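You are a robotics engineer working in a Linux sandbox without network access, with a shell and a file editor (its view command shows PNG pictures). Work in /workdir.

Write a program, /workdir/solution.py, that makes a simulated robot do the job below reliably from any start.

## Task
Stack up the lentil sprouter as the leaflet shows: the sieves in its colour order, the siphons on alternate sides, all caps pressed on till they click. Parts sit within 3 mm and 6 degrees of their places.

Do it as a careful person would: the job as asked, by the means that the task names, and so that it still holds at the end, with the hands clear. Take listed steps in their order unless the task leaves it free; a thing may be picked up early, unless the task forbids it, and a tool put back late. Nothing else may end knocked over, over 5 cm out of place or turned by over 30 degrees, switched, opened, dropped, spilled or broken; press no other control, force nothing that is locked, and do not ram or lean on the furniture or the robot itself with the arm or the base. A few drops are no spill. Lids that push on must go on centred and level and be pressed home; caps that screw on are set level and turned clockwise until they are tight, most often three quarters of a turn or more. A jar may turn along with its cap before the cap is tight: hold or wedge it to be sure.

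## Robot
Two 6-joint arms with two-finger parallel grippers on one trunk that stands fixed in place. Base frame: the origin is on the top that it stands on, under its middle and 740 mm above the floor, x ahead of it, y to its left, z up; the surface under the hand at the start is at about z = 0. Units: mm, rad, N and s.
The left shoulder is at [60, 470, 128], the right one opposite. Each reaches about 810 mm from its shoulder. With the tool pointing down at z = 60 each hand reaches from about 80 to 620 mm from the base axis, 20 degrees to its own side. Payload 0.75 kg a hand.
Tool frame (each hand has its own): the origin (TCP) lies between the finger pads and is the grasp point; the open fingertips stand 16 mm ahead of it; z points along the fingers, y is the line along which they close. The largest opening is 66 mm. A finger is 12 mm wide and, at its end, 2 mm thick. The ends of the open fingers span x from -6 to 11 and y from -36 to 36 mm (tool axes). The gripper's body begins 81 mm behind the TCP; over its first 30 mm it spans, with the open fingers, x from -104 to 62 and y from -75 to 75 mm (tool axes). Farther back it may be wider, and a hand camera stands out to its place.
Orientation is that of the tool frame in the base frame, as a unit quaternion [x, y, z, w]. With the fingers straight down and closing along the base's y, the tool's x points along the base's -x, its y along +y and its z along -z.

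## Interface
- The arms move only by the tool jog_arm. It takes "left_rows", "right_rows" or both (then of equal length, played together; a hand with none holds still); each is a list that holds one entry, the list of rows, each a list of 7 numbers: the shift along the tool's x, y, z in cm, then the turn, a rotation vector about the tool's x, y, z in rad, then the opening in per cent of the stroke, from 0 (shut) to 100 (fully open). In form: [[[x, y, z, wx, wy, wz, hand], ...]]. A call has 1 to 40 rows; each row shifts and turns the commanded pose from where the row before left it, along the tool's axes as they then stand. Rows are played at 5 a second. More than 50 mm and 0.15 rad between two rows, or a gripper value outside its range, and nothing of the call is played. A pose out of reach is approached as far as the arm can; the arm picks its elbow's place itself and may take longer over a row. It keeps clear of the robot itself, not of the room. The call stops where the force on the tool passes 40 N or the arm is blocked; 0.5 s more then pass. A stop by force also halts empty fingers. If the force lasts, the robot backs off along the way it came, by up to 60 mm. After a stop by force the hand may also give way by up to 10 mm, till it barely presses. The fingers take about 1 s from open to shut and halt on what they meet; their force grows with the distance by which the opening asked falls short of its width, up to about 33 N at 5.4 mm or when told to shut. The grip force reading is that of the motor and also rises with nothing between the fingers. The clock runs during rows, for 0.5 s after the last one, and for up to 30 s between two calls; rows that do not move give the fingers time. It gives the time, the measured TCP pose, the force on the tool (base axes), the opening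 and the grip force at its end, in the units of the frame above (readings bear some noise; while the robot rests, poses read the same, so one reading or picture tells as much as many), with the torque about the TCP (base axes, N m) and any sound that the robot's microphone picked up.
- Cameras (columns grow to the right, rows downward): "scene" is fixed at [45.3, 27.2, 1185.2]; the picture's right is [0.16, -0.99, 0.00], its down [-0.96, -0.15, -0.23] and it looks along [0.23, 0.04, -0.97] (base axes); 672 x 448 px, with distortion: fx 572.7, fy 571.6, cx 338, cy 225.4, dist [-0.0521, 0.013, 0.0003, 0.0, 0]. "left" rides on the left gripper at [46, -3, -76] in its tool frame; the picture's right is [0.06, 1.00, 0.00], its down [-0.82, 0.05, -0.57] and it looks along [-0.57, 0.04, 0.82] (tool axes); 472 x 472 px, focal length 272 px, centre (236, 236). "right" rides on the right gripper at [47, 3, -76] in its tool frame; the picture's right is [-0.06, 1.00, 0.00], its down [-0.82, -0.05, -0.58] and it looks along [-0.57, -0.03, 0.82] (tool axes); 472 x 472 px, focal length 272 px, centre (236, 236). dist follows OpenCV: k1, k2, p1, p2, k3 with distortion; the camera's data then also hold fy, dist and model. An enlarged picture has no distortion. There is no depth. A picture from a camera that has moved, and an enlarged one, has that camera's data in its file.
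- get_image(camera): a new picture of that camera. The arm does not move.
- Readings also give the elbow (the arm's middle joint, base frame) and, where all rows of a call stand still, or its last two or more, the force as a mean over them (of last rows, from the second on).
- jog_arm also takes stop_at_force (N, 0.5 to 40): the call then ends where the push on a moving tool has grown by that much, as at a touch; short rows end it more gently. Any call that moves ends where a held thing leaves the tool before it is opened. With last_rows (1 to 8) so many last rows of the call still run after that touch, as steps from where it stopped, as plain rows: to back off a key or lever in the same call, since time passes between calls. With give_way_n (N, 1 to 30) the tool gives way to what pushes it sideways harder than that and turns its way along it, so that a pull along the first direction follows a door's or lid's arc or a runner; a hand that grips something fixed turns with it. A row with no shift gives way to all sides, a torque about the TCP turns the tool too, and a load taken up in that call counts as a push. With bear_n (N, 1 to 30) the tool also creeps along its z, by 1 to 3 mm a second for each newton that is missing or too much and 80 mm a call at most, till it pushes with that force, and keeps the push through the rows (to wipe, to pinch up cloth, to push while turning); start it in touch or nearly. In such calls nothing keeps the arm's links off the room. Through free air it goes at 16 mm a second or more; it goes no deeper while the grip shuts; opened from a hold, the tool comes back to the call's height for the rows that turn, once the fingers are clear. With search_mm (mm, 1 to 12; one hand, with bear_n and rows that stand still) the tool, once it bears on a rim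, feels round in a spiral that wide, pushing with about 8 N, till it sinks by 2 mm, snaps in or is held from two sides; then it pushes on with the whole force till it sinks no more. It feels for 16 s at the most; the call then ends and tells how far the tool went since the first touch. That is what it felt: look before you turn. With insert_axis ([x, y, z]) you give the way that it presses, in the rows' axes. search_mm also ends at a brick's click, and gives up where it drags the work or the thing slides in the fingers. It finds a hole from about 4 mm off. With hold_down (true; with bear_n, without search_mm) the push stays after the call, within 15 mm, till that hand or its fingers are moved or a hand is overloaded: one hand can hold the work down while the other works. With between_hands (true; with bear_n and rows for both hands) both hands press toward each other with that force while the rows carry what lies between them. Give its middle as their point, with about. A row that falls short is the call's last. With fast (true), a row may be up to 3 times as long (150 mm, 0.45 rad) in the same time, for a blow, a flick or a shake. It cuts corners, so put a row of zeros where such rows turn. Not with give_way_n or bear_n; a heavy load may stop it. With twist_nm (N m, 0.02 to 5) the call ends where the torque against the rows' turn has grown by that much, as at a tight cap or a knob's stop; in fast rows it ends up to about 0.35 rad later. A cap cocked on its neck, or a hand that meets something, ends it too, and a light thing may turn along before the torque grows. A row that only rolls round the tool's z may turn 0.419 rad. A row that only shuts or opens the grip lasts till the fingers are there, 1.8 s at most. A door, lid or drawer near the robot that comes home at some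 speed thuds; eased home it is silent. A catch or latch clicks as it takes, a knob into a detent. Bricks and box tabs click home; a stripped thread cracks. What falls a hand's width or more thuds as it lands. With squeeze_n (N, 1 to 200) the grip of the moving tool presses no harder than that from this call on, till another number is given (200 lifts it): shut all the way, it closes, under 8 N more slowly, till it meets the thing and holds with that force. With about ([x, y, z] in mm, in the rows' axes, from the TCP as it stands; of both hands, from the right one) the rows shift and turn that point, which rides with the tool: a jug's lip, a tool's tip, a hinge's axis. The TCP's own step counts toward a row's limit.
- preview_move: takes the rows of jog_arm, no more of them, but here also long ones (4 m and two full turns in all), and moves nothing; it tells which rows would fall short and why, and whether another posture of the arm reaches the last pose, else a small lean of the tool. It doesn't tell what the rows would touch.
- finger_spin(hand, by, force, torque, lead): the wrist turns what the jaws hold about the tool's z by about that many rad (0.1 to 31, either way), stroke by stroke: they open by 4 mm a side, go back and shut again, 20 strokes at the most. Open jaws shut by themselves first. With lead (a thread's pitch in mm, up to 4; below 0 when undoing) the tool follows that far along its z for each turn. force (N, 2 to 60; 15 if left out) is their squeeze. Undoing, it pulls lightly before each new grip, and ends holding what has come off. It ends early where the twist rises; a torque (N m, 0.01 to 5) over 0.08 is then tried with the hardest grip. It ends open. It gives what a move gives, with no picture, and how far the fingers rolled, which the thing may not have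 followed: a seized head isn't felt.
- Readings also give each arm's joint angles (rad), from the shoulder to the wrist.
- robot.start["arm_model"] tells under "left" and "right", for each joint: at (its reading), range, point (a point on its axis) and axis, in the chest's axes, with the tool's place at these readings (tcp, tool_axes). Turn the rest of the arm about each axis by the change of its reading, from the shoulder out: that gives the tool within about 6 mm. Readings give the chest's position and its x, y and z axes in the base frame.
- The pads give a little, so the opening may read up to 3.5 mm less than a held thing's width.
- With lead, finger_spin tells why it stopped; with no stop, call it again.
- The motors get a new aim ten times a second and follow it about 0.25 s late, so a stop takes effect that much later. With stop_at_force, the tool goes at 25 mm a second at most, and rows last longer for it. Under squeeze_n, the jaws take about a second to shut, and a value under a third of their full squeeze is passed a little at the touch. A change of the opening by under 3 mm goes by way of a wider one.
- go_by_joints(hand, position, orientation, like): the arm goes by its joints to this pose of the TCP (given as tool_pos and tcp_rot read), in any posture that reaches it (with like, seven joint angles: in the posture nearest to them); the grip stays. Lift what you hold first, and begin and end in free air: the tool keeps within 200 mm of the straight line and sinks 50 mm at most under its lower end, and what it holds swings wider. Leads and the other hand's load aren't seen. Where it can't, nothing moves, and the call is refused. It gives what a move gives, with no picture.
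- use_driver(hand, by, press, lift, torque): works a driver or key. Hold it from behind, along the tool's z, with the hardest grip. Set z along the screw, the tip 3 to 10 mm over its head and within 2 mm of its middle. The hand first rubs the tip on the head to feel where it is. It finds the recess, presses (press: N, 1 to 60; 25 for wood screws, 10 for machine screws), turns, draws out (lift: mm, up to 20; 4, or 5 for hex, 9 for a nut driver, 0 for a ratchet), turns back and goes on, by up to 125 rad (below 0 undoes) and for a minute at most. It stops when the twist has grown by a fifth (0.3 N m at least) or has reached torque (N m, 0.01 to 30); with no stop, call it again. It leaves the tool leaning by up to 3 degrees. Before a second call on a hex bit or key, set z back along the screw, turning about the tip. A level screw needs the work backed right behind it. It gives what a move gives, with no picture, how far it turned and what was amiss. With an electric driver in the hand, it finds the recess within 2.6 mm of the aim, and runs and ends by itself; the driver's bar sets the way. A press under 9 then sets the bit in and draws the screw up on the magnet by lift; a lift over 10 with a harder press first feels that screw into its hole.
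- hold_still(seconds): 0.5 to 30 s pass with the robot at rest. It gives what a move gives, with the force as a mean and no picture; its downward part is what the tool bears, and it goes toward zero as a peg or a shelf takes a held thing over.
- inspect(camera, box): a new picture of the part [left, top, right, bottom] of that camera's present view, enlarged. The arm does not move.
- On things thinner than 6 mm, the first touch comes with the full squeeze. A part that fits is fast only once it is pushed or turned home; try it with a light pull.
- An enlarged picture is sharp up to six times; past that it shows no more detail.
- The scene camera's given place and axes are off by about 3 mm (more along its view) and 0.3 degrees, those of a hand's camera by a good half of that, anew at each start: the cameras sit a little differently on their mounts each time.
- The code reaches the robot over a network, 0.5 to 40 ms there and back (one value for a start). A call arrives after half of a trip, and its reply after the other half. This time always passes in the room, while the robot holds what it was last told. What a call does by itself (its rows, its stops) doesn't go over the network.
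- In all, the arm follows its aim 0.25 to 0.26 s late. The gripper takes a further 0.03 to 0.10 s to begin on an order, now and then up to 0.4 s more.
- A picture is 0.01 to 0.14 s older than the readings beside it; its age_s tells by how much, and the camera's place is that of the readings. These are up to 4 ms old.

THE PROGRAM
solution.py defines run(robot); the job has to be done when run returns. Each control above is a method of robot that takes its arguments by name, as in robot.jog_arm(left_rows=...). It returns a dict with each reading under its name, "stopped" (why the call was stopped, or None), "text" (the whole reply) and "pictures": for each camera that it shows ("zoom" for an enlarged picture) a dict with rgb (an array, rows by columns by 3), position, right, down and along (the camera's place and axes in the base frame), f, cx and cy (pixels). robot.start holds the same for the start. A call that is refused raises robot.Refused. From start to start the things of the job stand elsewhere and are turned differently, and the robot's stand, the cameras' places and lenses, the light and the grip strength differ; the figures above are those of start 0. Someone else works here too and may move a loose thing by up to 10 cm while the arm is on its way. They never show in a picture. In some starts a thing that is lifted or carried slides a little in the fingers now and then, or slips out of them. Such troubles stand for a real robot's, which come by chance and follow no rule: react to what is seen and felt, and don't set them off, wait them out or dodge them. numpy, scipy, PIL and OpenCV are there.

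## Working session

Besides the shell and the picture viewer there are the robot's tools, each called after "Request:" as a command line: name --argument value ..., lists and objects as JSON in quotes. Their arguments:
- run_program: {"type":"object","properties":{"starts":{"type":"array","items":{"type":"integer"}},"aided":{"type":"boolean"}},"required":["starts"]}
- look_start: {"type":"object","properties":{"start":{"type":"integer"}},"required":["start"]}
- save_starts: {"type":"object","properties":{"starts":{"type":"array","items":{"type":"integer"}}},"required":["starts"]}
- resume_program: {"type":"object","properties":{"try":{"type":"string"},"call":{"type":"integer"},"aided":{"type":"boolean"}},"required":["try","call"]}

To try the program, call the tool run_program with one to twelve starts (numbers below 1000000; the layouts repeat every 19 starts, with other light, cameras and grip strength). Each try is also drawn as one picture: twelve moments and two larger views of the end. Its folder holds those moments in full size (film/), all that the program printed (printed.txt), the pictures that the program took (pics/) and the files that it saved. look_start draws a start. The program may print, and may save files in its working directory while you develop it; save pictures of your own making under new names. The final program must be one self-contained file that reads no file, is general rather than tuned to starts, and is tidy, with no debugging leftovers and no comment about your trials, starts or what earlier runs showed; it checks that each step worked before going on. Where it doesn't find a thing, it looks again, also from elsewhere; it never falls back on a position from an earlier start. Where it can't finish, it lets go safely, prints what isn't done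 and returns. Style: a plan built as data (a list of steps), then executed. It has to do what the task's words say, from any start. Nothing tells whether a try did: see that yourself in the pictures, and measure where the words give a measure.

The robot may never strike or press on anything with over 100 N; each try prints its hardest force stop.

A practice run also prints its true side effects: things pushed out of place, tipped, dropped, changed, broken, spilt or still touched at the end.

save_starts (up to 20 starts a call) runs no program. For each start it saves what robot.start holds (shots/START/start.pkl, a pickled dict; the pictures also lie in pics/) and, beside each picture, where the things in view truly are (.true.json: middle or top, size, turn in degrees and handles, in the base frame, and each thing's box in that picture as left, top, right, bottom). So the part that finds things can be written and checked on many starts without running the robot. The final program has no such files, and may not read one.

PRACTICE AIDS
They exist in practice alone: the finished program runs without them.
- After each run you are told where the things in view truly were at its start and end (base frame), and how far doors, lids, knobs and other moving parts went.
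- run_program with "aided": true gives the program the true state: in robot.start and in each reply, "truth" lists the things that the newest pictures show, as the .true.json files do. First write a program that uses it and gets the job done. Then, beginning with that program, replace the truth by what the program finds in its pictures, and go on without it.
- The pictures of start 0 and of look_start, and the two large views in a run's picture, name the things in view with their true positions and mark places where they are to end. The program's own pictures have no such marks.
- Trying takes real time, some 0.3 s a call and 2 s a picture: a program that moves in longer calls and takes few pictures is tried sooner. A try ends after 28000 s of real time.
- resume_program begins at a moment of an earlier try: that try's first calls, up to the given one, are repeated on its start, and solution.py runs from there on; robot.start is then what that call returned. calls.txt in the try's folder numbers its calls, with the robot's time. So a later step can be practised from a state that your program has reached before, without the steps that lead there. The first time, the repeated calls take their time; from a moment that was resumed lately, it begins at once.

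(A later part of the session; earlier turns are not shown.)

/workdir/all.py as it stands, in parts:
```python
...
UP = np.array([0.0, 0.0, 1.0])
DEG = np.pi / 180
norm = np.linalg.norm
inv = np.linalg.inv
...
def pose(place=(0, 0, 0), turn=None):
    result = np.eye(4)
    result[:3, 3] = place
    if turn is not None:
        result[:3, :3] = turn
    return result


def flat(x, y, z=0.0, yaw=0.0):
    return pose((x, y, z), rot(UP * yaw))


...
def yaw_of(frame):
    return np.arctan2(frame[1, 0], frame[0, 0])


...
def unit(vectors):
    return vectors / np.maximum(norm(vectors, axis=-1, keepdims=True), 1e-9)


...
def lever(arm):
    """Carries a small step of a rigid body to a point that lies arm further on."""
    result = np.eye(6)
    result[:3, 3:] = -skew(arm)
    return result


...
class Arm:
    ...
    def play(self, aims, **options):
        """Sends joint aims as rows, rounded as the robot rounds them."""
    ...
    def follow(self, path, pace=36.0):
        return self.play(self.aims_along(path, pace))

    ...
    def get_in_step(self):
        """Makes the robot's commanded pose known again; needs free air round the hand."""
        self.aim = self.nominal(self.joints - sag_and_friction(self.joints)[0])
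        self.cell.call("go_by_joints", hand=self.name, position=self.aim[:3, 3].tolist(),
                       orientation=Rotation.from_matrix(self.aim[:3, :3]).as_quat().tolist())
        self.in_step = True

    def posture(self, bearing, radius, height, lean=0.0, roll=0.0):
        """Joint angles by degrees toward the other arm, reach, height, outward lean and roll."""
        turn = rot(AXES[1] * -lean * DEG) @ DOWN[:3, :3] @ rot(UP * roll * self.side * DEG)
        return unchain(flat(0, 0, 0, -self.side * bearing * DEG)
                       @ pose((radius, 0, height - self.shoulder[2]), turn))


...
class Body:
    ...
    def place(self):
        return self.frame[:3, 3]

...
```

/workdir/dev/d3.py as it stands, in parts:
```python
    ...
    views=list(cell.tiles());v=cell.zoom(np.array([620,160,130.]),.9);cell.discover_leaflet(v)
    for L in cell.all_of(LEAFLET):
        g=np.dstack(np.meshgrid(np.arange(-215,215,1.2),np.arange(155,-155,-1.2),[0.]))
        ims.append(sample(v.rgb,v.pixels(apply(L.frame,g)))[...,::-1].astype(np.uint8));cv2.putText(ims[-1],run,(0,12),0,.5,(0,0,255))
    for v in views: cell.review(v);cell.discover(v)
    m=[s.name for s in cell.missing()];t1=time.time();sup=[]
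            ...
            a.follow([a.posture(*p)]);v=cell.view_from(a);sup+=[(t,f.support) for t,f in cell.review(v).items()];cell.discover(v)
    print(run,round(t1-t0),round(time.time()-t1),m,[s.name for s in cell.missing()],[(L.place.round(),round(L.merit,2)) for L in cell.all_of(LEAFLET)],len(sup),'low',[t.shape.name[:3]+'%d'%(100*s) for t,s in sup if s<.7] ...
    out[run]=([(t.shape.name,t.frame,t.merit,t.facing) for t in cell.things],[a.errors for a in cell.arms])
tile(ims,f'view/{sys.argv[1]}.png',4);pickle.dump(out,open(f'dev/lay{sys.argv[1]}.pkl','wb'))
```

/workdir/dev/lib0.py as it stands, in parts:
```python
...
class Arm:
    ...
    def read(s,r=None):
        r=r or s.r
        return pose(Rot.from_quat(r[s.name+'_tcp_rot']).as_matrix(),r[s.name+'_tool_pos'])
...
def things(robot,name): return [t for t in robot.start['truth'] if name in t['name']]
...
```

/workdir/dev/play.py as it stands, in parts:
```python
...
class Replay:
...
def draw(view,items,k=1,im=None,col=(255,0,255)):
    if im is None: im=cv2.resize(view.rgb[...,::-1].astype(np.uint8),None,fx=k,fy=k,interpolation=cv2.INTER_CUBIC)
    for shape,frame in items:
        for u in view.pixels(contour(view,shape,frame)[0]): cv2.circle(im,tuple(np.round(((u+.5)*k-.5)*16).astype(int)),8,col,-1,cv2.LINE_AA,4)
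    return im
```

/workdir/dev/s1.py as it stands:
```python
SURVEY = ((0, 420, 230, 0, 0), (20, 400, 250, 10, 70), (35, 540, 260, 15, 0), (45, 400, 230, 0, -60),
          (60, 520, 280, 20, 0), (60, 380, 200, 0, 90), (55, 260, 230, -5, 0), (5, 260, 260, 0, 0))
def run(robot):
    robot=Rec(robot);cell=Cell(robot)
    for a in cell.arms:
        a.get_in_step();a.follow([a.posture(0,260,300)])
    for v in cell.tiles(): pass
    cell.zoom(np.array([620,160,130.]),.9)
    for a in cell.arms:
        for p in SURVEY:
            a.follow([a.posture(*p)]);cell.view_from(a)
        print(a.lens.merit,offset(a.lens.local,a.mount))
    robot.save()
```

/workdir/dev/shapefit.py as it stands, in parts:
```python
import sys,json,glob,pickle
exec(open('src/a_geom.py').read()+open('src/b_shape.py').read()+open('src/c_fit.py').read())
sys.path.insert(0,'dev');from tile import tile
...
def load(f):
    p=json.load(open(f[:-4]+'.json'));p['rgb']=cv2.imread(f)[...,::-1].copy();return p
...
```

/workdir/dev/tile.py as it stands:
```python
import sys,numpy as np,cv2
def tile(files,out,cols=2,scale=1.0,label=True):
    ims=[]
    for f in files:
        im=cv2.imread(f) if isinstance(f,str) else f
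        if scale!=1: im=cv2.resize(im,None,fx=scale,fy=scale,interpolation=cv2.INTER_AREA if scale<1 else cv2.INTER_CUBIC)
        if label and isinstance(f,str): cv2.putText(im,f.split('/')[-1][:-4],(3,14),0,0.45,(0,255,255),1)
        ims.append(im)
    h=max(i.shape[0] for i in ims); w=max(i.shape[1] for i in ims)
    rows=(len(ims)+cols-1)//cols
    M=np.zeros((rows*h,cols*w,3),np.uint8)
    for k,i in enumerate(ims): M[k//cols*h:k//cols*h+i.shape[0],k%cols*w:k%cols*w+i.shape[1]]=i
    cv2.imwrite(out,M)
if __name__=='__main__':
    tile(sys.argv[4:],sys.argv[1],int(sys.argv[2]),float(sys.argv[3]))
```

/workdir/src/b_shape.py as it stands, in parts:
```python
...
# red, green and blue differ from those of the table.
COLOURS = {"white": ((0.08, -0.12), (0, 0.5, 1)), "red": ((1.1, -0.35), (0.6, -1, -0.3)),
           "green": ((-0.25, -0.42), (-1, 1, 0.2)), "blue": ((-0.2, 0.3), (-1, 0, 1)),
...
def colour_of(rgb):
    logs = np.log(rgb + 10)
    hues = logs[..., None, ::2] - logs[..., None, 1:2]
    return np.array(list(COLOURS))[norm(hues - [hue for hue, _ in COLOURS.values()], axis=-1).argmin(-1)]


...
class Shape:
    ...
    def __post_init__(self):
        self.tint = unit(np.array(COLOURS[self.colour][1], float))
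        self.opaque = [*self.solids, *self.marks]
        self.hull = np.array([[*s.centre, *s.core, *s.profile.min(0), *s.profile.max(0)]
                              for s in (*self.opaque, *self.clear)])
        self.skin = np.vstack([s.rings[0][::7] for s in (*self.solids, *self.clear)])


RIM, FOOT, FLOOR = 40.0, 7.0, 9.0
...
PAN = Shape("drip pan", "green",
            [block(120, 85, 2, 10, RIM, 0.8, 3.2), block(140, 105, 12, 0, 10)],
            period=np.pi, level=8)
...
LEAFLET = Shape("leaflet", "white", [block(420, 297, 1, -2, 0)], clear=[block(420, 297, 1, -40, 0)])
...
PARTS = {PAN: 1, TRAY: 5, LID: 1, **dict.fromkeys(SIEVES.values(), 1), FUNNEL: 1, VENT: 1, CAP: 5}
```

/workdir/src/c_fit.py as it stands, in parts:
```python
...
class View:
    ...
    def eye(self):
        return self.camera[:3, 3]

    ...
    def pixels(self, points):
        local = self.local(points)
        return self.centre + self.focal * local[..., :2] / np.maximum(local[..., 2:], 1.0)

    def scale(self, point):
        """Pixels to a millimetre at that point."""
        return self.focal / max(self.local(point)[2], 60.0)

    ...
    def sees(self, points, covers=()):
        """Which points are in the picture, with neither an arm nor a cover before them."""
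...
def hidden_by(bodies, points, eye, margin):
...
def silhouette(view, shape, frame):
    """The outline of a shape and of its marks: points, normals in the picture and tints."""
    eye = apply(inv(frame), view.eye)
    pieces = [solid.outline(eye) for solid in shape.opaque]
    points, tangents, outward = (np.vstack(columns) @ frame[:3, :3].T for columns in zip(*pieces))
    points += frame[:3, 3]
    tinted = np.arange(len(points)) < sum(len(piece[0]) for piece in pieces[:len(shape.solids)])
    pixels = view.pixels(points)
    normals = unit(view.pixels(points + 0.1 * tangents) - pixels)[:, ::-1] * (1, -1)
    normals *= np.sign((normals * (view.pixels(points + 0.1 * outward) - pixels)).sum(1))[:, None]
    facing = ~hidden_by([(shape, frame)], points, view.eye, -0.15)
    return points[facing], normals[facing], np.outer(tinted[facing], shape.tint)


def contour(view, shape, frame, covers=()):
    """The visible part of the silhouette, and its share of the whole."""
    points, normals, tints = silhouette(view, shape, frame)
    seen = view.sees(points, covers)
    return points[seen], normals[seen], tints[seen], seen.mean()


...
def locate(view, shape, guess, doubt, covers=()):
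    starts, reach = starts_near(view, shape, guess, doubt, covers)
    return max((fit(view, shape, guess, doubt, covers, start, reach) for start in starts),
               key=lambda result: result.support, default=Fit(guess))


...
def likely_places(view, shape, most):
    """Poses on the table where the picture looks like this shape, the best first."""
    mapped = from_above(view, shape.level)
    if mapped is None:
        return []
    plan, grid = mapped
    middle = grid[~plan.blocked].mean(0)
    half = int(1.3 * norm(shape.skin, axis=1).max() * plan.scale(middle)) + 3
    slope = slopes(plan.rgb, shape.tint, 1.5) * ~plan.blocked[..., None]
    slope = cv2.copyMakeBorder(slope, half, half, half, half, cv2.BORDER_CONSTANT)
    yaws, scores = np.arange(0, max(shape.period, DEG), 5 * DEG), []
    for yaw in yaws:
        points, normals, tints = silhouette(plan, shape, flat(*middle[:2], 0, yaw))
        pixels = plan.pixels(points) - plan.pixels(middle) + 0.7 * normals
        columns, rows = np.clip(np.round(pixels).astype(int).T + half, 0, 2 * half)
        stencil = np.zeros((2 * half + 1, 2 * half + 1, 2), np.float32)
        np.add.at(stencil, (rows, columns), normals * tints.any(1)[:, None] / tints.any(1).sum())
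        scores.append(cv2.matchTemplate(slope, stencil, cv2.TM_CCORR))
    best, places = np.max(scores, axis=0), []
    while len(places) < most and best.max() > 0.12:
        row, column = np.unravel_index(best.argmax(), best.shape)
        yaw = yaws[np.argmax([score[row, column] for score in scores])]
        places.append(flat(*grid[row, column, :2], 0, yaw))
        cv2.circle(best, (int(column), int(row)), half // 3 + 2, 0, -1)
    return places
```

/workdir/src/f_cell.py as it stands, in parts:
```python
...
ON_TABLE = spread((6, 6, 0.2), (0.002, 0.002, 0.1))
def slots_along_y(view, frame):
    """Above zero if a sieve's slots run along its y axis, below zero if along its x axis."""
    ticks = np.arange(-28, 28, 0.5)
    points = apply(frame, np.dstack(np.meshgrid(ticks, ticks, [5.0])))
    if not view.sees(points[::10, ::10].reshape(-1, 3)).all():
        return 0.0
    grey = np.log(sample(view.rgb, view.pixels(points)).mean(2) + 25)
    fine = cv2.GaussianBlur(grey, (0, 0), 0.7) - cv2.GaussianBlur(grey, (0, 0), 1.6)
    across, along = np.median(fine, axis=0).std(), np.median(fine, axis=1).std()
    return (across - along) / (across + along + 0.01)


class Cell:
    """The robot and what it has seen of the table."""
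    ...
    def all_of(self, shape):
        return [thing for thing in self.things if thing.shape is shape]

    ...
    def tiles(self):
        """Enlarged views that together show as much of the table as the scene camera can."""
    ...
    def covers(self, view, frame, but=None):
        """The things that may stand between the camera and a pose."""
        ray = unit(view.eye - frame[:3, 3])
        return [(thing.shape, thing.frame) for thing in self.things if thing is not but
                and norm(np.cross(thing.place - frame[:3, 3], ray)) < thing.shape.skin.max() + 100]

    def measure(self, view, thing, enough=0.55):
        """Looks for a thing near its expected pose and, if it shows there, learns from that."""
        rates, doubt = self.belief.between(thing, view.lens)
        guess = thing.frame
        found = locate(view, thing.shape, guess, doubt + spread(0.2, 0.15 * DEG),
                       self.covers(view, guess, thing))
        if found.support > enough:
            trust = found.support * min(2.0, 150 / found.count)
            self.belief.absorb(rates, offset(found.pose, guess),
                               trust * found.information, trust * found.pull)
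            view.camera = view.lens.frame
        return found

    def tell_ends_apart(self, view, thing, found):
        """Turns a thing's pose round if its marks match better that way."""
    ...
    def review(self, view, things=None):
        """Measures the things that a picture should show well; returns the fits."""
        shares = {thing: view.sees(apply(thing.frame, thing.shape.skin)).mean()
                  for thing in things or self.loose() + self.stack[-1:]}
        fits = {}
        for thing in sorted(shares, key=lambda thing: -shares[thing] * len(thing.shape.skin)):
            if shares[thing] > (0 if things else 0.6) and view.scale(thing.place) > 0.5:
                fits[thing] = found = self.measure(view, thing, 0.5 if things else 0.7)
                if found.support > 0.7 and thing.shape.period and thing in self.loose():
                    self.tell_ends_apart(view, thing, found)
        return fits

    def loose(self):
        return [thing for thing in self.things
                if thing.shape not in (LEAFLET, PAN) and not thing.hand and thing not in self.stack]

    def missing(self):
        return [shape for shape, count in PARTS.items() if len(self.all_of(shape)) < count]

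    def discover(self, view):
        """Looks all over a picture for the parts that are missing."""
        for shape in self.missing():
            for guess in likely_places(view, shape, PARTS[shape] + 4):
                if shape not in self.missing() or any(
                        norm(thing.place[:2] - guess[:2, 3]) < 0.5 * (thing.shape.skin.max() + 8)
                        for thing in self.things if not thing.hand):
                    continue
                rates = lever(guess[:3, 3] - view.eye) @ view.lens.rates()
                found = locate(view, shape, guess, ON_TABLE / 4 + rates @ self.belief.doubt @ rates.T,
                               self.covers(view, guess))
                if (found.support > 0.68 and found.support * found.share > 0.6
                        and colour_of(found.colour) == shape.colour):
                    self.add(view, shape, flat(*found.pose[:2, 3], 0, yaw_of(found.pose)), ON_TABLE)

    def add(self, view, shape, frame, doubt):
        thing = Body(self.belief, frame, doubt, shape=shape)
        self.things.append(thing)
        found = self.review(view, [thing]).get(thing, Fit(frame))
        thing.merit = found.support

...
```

View /workdir/view/a.png

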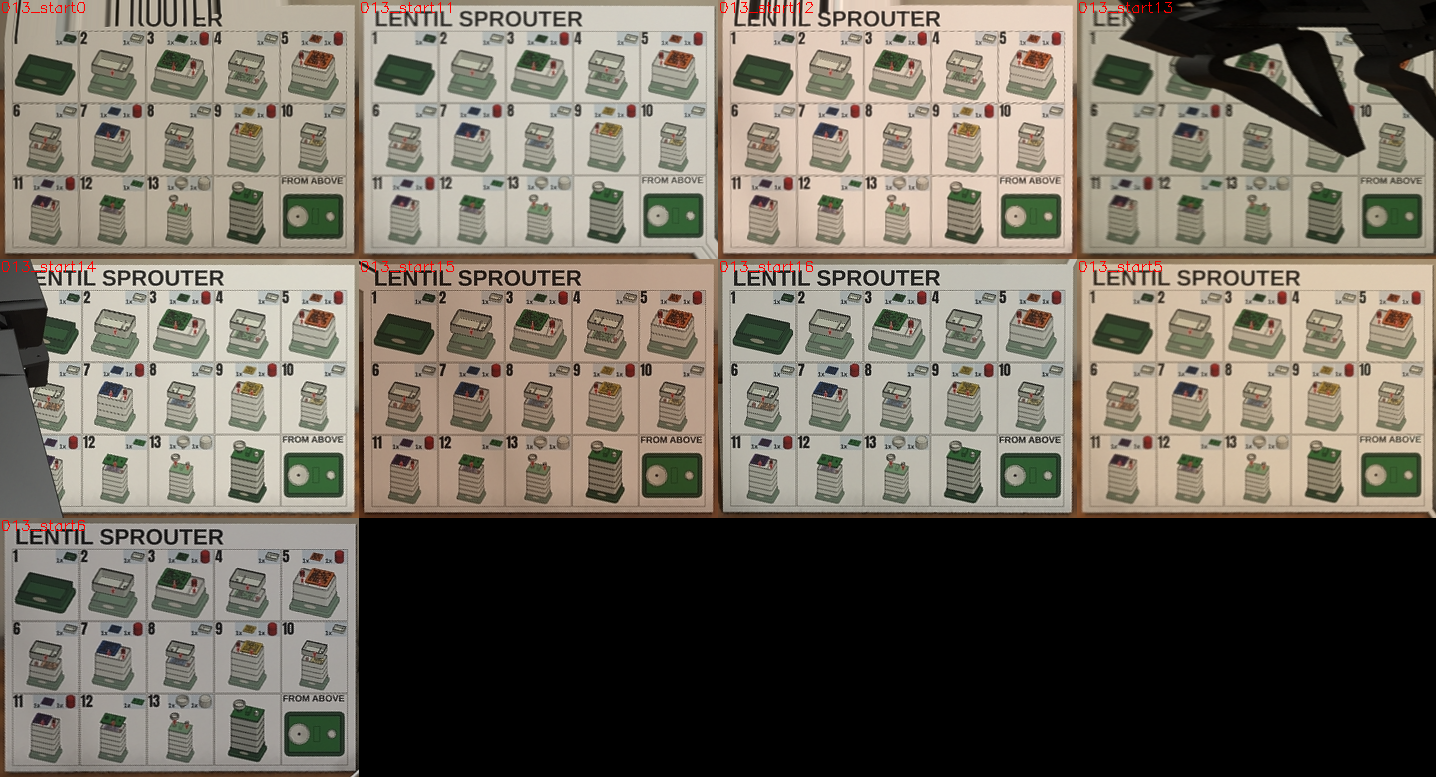

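```bash
cd /workdir && cat > dev/d4.py <<'E'
exec(open('dev/play.py').read())
ims=[]
for run in ('013_start0','013_start5','013_start16','014_start32'):
    R=Replay(run);cell=Cell(R)
    for a in cell.arms: a.get_in_step();a.follow([a.posture(0,260,300)])
    best=None
    for v in cell.tiles():
        for T in likely_places(v,PAN,3):
            if norm(T[:2,3]-(380,30))<70:
                f=locate(v,PAN,T,ON_TABLE/3)
                if best is None or f.share>best[0].share: best=f,v,T
    f,v,T=best;print(run,f.support,f.share,f.colour,f.pose[:3,3],T[:3,3])
    u=v.pixels(f.pose[:3,3]+UP*20)*3;ims.append(cv2.getRectSubPix(draw(v,[(PAN,f.pose)],3),(600,450),tuple(u)))
tile(ims,'view/b.png',2)
E
python3 dev/d4.py
```

```text
013_start0 0.8223280130260522 1.0 [66.57 91.33 61.14] [388.5   70.93   0.04] [390.5  72.    0. ]
013_start5 0.6134145585752522 1.0 [69.85 63.91 33.53] [393.93  -0.26   0.02] [396.5   1.5   0. ]
013_start16 0.5526726014211193 1.0 [57.25 78.02 54.88] [392.2   -1.68  -0.  ] [393.5   9.    0. ]
014_start32 0.8699607048723548 1.0 [80.16 98.5  65.15] [387.55   5.18  -0.  ] [389.   6.   0.]
```

```bash
cd /workdir && python3 - <<'E'
s=open('src/c_fit.py').read()
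s=s.replace('''    facing = ~hidden_by([(shape, frame)], points, view.eye, -0.15)
''','''    behind = points + unit(outward) * 0.7 + 200 * unit(points - view.eye)
    facing, outer = ~hidden_by([(shape, frame)], np.r_[points, behind], view.eye, -0.15).reshape(2, -1)
    tinted &= outer
''')
open('src/c_fit.py','w').write(s)
s=open('src/f_cell.py').read()
a=s.index("    def discover(self");b=s.index("    def add(self")
s=s[:a]+'''    def taken(self, shape, frame):
        """Whether a known thing stands where this one would."""
        return any(norm(thing.place[:2] - frame[:2, 3]) < 0.7 * (thing.shape.girth + shape.girth)
                   for thing in self.things if not thing.hand and thing.shape is not LEAFLET)

    def discover(self, views):
        """Looks all over these pictures for the parts that are missing."""
        sightings = []
        for view, shape in itertools.product(views, self.missing()):
            view.camera = view.lens.frame
            for guess in likely_places(view, shape, PARTS[shape] + 4):
                if self.taken(shape, guess):
                    continue
                rates = lever(guess[:3, 3] - view.eye) @ view.lens.rates()
                found = locate(view, shape, guess, ON_TABLE / 3 + rates @ self.belief.doubt @ rates.T,
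                               self.covers(view, guess))
                merit = found.support * found.share ** 0.4
                if merit > 0.7 and colour_of(found.colour) == shape.colour:
                    sightings.append((merit, view, shape, flat(*found.pose[:2, 3], 0, yaw_of(found.pose))))
        for _, view, shape, frame in sorted(sightings, key=lambda sighting: -sighting[0]):
            if shape in self.missing() and not self.taken(shape, frame):
                self.add(view, shape, frame, ON_TABLE)

'''+s[b:]
s=s.replace('''        guess = thing.frame
        found = locate(view, thing''','''        guess, view.camera = thing.frame, view.lens.frame
        found = locate(view, thing''').replace("self.loose() + self.stack[-1:]}","self.loose() + (self.stack[-1:] or self.all_of(PAN))}")
open('src/f_cell.py','w').write(s)
s=open('dev/d3.py').read()
s=s.replace("    for v in views: cell.review(v);cell.discover(v)","    cell.discover(views)").replace("cell.discover(v)","cell.discover([v])")
a=s.index("    for L in cell.all_of");b=s.index("    cell.discover(views)")
s=s[:a]+s[b:]
s=s.replace("sup+=[(t,f.support) for t,f in cell.review(v).items()];cell.discover([v])","""F=cell.review(v);sup+=[(t,f.support) for t,f in F.items()];cell.discover([v])
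            for t,f in F.items():
                if f.support<.7:
                    w=int(v.scale(t.place)*(t.shape.girth*1.6+12))*2;im=cv2.resize(cv2.getRectSubPix(draw(v,[(t.shape,t.frame)],2),(2*w,2*w),tuple(2*v.pixels(t.place+UP*10))),(180,180),interpolation=cv2.INTER_AREA);cv2.putText(im,run[9:]+t.shape.name[:3]+'%d'%(100*f.support),(0,12),0,.45,(0,255,255));ims.append(im)""").replace("tile(ims,f'view/{sys.argv[1]}.png',4)","tile(ims[:32],f'view/{sys.argv[1]}.png',8)").replace(",[(L.place.round(),round(L.merit,2)) for L in cell.all_of(LEAFLET)]",",[t.shape.name[:3]+'%d'%(100*t.merit) for t in cell.things if t.merit<.85]")
open('dev/d3.py','w').write(s)
s=open('src/b_shape.py').read()
s=s.replace("(*self.solids, *self.clear)])\n","(*self.solids, *self.clear)])\n        self.girth = self.skin[:, 1].max()\n")
open('src/b_shape.py','w').write(s)
E
export OMP_NUM_THREADS=1 OPENBLAS_NUM_THREADS=1; (python3 dev/d3.py a $(cd runs; ls -d 013*) & python3 dev/d3.py b $(cd runs; ls -d 014*); wait) 2>&1 | sed 's/np.float64//g; s/array//g' | tr -d "'" | tail -30
```

```text
013_start0 48 2 [] [] [] 53 low [fun67, fun64, fun64]
014_start1 44 13 [tray] [] [sip0, tra80, fun71, tra0, tra0] 55 low [sip0, sip0, sip0, fun68]
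013_start11 45 7 [tray, lid] [] [fun84, dri74, tra0, lid0] 64 low []
014_start19 47 2 [] [] [ora77, tra74] 58 low [fun68]
013_start12 40 2 [] [] [] 63 low []
014_start21 56 2 [] [] [] 58 low [sip12]
013_start13 46 15 [tray, vent cap] [vent cap] [blu0, sip0, fun83] 62 low [sip0, sip0, ora43, sip0, sip0, sip0, ora42, sip0, sip0, sip0, sip0, sip0, ora44]
014_start24 53 7 [tray, lid] [] [tra0, lid0] 61 low []
013_start14 54 6 [green sieve, purple sieve, yellow sieve, vent cap, siphon cap] [] [fun80] 62 low []
014_start25 41 15 [drip pan, tray] [drip pan] [lid80, tra0, tra0] 60 low [lid15, lid39, lid34, lid9, lid55, lid41]
013_start15 63 2 [blue sieve] [] [] 58 low []
014_start30 43 12 [tray] [] [dri84, tra0] 63 low []
013_start16 40 3 [vent cap] [] [dri70] 59 low []
014_start31 25 20 [drip pan, tray, lid, blue sieve, yellow sieve, funnel] [lid] [sip0, pur0, gre74, tra0, tra0, fun72] 59 low [fun65, sip0, sip22, gre28, gre27, gre46, fun65]
013_start5 45 5 [tray] [] [fun80, tra0, tra0] 58 low []
014_start32 53 2 [] [] [] 62 low []
013_start6 46 7 [tray, lid] [] [tra84, ora55, fun84, tra0, tra0, lid0] 62 low []
014_start33 35 11 [drip pan, tray, green sieve, orange sieve, purple sieve, yellow sieve, funnel, vent cap] [funnel] [tra0] 56 low [sip0, sip0, sip0, sip0, sip0, sip0, sip0, sip0, sip0, sip0, sip0, sip0]
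014_start34 36 2 [] [] [] 54 low []
014_start35 30 2 [] [] [dri83] 60 low []
```

```bash
cd /workdir && python3 dev/tile.py view/c.png 1 0.9 view/a.png view/b.png
```

```text
(no output)
```

View /workdir/view/c.png

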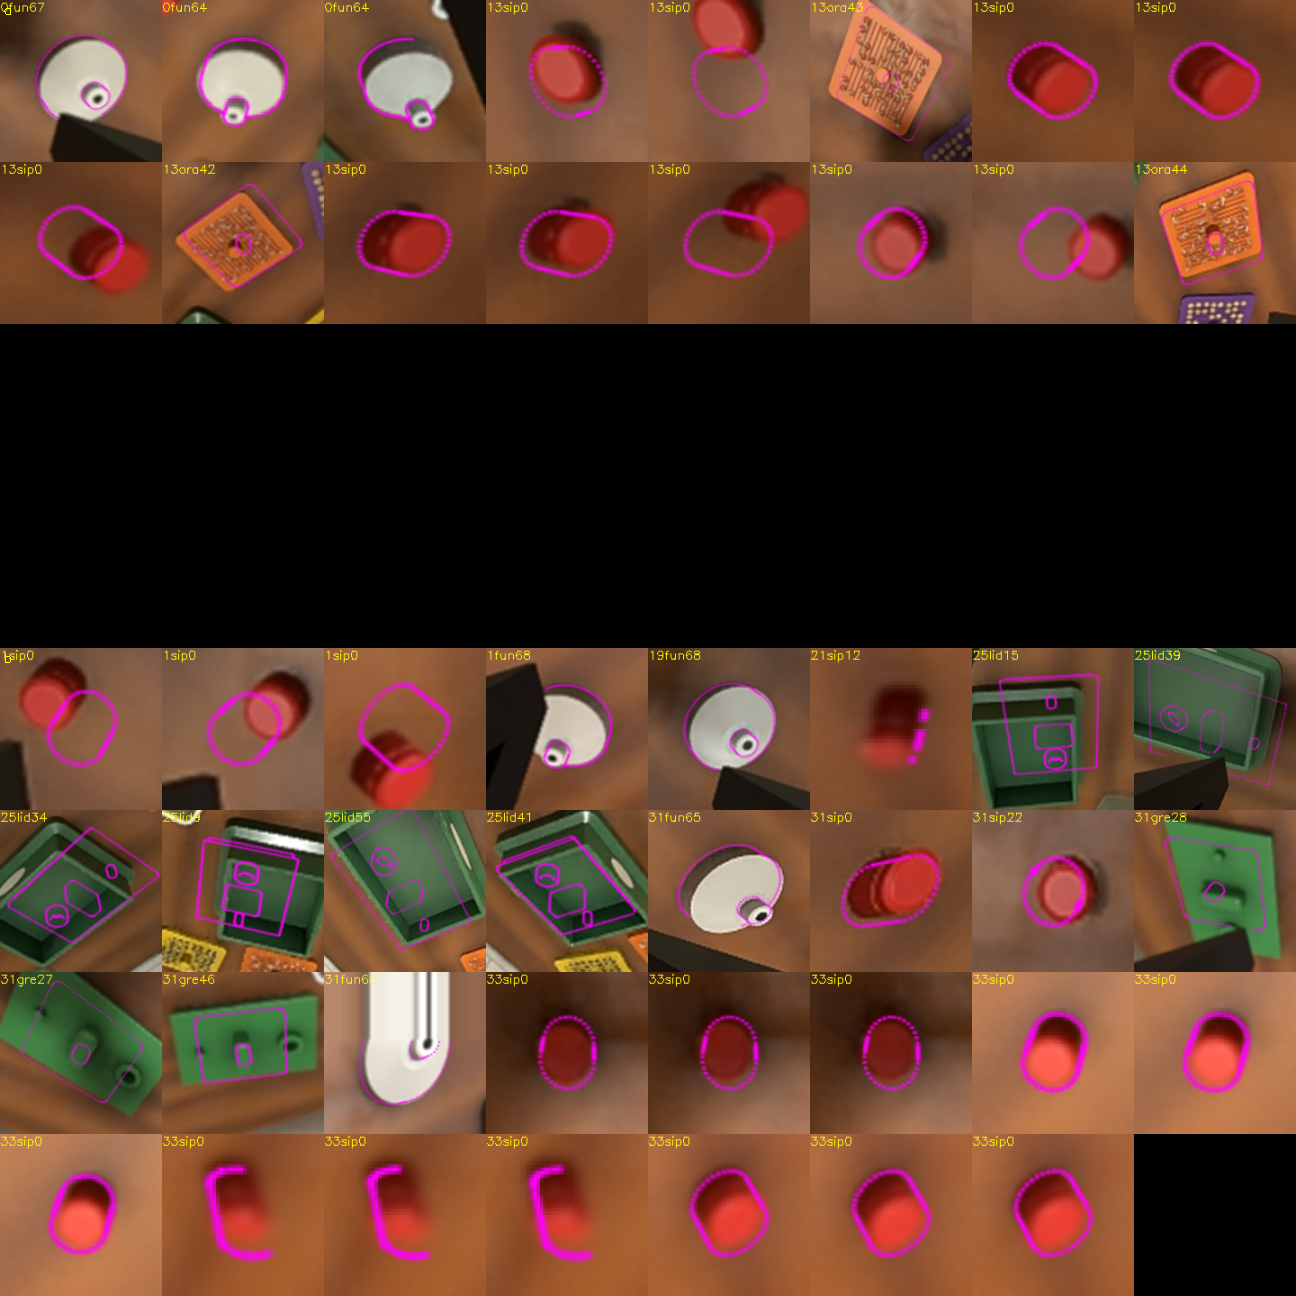

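```bash
cd /workdir && python3 - <<'E'
s=open('src/b_shape.py').read()
s=s.replace("self.skin[:, 1].max()","(self.hull[:, 3] + self.hull[:, 6]).max()").replace("s.rings[0][::7] for s in (*self.solids, *self.clear)])","s.rings[0][::min(7, len(s.rings[0]) // 16)]\n                               for s in (*self.opaque, *self.clear)])").replace("(0, 0.5, 1)","(-0.45, 0.2, 1)")
open('src/b_shape.py','w').write(s)
s=open('src/f_cell.py').read()
s=s.replace("                if self.taken(shape, guess):","                if self.taken(shape, guess) or view.scale(guess[:3, 3]) < 0.6:").replace("thing.shape.skin.max() + 100","1.8 * thing.shape.girth + 90")
s=s.replace('''                    self.tell_ends_apart(view, thing, found)
        return fits
''','''                    self.tell_ends_apart(view, thing, found)
        for thing in self.loose():
            if thing in fits and fits[thing].support < 0.5 and contour(
                    view, thing.shape, thing.frame, self.covers(view, thing.frame, thing))[3] > 0.7:
                self.things.remove(thing)
        return fits
''').replace("if thing.shape not in (LEAFLET, PAN) and","if thing.shape is not LEAFLET and").replace("(self.stack[-1:] or self.all_of(PAN))","self.stack[-1:]")
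open('src/f_cell.py','w').write(s)
s=open('src/c_fit.py').read()
s=s.replace("best.max() > 0.12","best.max() > 0.2")
open('src/c_fit.py','w').write(s)
E
export OMP_NUM_THREADS=1 OPENBLAS_NUM_THREADS=1; (python3 dev/d3.py a $(cd runs; ls -d 013*) & python3 dev/d3.py b $(cd runs; ls -d 014*); wait) 2>&1 | sed 's/np.float64//g; s/array//g' | tr -d "'" | tail -30; python3 - <<'E'
exec(open('/workdir/dev/play.py').read())
D=pickle.load(open('dev/layb.pkl','rb'))
for r in ('014_start1','014_start21','014_start33'):
    print(r,' '.join('%s(%.0f,%.0f,%.0f|%.2f)'%(n[:3],*T[:2,3],yaw_of(T)/DEG,f) for n,T,m,f in D[r][0]))
    for e in D[r][1]: print(e[:12]/DEG,e[12:15])
E
```

```text
Still running in the background as job /tmp/bash_jobs.1000/b9416cf6418d (pid 3079).
```

```bash
cat /tmp/bash_jobs.1000/b9416cf6418d/std*
```

```text
013_start0 55 2 [] [] [] 57 low [fun67]
014_start1 49 13 [tray] [] [tra80, fun73] 50 low []
014_start19 51 2 [] [] [ora77, tra74] 59 low []
013_start11 50 15 [tray, lid] [] [dri74] 60 low []
013_start12 43 2 [] [] [] 65 low []
014_start21 61 2 [] [] [] 62 low [sip12]
013_start13 47 14 [tray, vent cap] [vent cap] [sip0, yel81] 65 low [sip0, sip0, ora42, sip0, sip0, sip0, sip0, sip0, sip0, sip0]
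014_start24 55 15 [tray, lid] [] [] 60 low []
013_start14 55 6 [green sieve, purple sieve, yellow sieve, vent cap, siphon cap] [] [] 65 low []
014_start25 43 20 [drip pan, tray] [] [] 59 low [lid14]
013_start15 60 2 [blue sieve] [] [] 56 low []
014_start30 44 10 [tray] [] [dri83] 63 low []
013_start16 41 3 [vent cap] [] [dri70] 63 low []
014_start31 26 35 [drip pan, tray, lid, blue sieve, yellow sieve, funnel] [drip pan, lid, blue sieve, green sieve] [ora84] 49 low [lid56, sip0, sip0, lid62, sip0, sip0, sip0, sip0, gre28, fun69, lid53, lid31]
013_start5 45 11 [tray] [] [] 59 low []
014_start32 51 2 [] [] [] 63 low []
013_start6 45 18 [tray, lid] [] [tra84, ora55] 57 low []
014_start33 35 13 [drip pan, tray, green sieve, orange sieve, purple sieve, yellow sieve, funnel, vent cap] [funnel] [] 54 low [sip0, sip0, sip0, sip0, sip0, sip0, sip0, sip0, sip0, sip0, sip0, sip0]
014_start34 36 2 [] [] [] 60 low []
014_start35 30 2 [] [] [dri83] 64 low []
014_start1 lea(573,156,-91|0.00) sip(164,182,0|0.00) blu(473,489,153|0.61) sip(232,361,0|0.00) gre(418,296,67|0.49) ven(115,190,0|0.00) sip(187,221,-0|0.00) sip(205,145,0|0.00) sip(201,421,-0|0.00) pur(335,328,72|0.92) lid(496,-358,-69|0.38) yel(443,155,71|0.47) tra(355,-320,-93|0.65) ora(286,180,80|0.86) fun(203,4,0|0.00) dri(355,26,-90|0.05) tra(373,-147,-86|0.48) tra(517,-170,-92|0.38) tra(148,-121,-78|0.23) tra(181,-279,-139|0.14)
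[-0.09  0.99 -0.42  0.26  0.67  1.41  0.   -0.01 -0.01 -0.   -0.26  0.  ] [-2.2  -5.99  2.39]
[-1.16 -0.44 -0.36  3.46 -0.37  5.18  0.    0.01  0.   -0.    0.05  0.  ] [ -6.31 -12.35  -4.23]
014_start21 lea(619,131,-92|0.00) gre(444,248,97|0.50) pur(328,299,86|0.55) yel(476,140,88|0.31) blu(147,241,1|0.67) ora(321,172,85|1.06) fun(228,-12,-0|0.00) sip(260,-140,-0|0.00) sip(158,63,0|0.00) sip(331,-103,0|0.00) tra(183,-265,-50|0.76) tra(413,-182,-84|0.68) tra(122,-84,75|0.56) dri(394,-3,-90|0.03) ven(131,369,0|0.00) tra(577,-280,-75|0.73) sip(309,-136,0|0.00) tra(425,-345,-112|0.60) sip(286,437,-0|0.00) lid(521,-442,59|0.26)
[ 0.13  0.32 -0.46 -0.6   0.26 -1.79  0.   -0.01 -0.01 -0.   -0.21  0.  ] [ 0.79  2.52 -0.64]
[-0.23 -0.17 -0.53 -0.09  0.8  -1.19  0.    0.05  0.01 -0.   -0.09  0.  ] [-1.6  -1.32 -3.2 ]
014_start33 lea(618,117,-90|0.00) sip(235,145,-0|0.00) sip(206,276,-0|0.00) sip(235,144,-0|0.00) sip(234,145,-0|0.00) sip(118,254,-0|0.00) tra(449,-436,32|0.42) blu(165,54,120|0.11) tra(522,-178,-90|0.44) lid(628,-302,-130|0.17) tra(422,-177,-83|0.44) tra(283,-409,54|0.50) yel(533,426,90|0.10) gre(468,253,117|0.15) pur(341,266,69|0.12) ora(368,162,84|0.23) ven(345,372,0|0.00) dri(397,2,-90|0.01) tra(227,-261,-140|0.34)
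[ 1.91  0.65 -0.78 -4.79 -1.79  1.88  0.   -0.01 -0.   -0.   -0.2   0.  ] [-7.94  9.66  2.36]
[ 1.    0.02 -0.42 -2.26  0.36 -1.09  0.   -0.01 -0.    0.    0.14  0.  ] [ 2.98  2.92 -2.9 ]
```

```bash
cd /workdir && python3 - <<'E'
s=open('src/f_cell.py').read()
s=s.replace('''sightings.append((merit, view, shape, flat(*found.pose[:2, 3], 0, yaw_of(found.pose))))
        for _, view, shape, frame in sorted(sightings, key=lambda sighting: -sighting[0]):
''','''sightings.append((merit, view, shape, inv(view.camera) @ found.pose))
        for _, view, shape, seen in sorted(sightings, key=lambda sighting: -sighting[0]):
            view.camera = view.lens.frame
            frame = view.camera @ seen
            ray = frame[:3, 3] - view.eye
            frame = flat(*(view.eye - ray * view.eye[2] / ray[2]), yaw_of(frame))
''').replace("    if not view.sees(points[::10","    if view.scale(frame[:3, 3]) < 1.2 or not view.sees(points[::10")
open('src/f_cell.py','w').write(s)
E
python3 dev/tile.py view/c.png 4 0.56 runs/014_start31/pics/000_scene.png runs/014_start31/pics/00[678]_zoom.png runs/014_start33/pics/000_scene.png runs/013_start13/pics/000_scene.png runs/014_start32/pics/000_scene.png runs/013_start14/pics/000_scene.png
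export OMP_NUM_THREADS=1 OPENBLAS_NUM_THREADS=1; (python3 dev/d3.py x 013_start13 & python3 dev/d3.py y 014_start31 014_start33; wait) 2>&1 | sed 's/np.float64//g; s/array//g' | tr -d "'" | tail -30; python3 - <<'E'
exec(open('/workdir/dev/play.py').read())
for f,r in (('b','014_start32'),('a','013_start14'),('y','014_start31')):
    D=pickle.load(open(f'dev/lay{f}.pkl','rb'))
    print(r,' '.join('%s(%.0f,%.0f)'%(n[:3],*T[:2,3]) for n,T,m,f in D[r][0]))
    for e in D[r][1]: print(e[:6]/DEG,e[12:15])
E
```

```text
014_start31 32 43 [drip pan, tray, lid, blue sieve, yellow sieve, funnel, siphon cap] [blue sieve, green sieve, siphon cap] [] 48 low [gre28, fun69]
013_start13 55 22 [tray, vent cap, siphon cap] [vent cap] [yel80] 60 low [ora42]
014_start33 44 15 [drip pan, tray, green sieve, orange sieve, purple sieve, yellow sieve, funnel, vent cap, siphon cap] [funnel] [] 57 low []
014_start32 lea(619,130) blu(473,489) gre(463,305) yel(475,155) ora(322,152) sip(340,384) sip(270,286) sip(247,243) sip(160,131) pur(367,254) sip(167,1) tra(287,-176) tra(400,-175) dri(390,5) lid(544,-423) tra(64,-238) tra(426,-373) fun(235,16) tra(587,-247) ven(95,247)
[ 0.85  0.51 -0.66 -0.69  1.88  1.27] [-1.89  7.53 -0.62]
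[ 0.29 -0.37 -0.15 -0.34 -1.59  0.55] [-7.92  4.11 -2.97]
013_start14 lea(614,132) sip(337,-106) sip(284,97) sip(233,140) sip(116,248) tra(444,-441) blu(163,49) ora(366,157) tra(223,-265) tra(518,-183) tra(278,-413) tra(419,-182) dri(394,-4) fun(233,-57) lid(625,-308) yel(532,423) gre(466,248) pur(339,262) ven(343,368) sip(203,270)
[ 1.87  1.13 -1.03 -4.57 -2.    1.8 ] [-13.84   6.02   3.66]
[ 0.57 -0.1  -0.91 -2.03  0.92 -1.37] [-1.01  0.03 -5.74]
014_start31 lea(606,180) sip(310,422) ven(463,522) sip(255,4) tra(150,-45) tra(344,-304) sip(196,148) sip(481,445) pur(270,523) tra(505,-112) ora(292,222) yel(470,215) dri(390,63) tra(410,-127) fun(296,-54) lid(615,-241) tra(191,-346)
[ 1.1   0.52 -0.69 -1.96  2.78  1.89] [ 1.72 -1.67  0.29]
[-1.72 -0.31 -0.29  5.34  0.04  2.61] [ -4.04 -12.2   -3.51]
```

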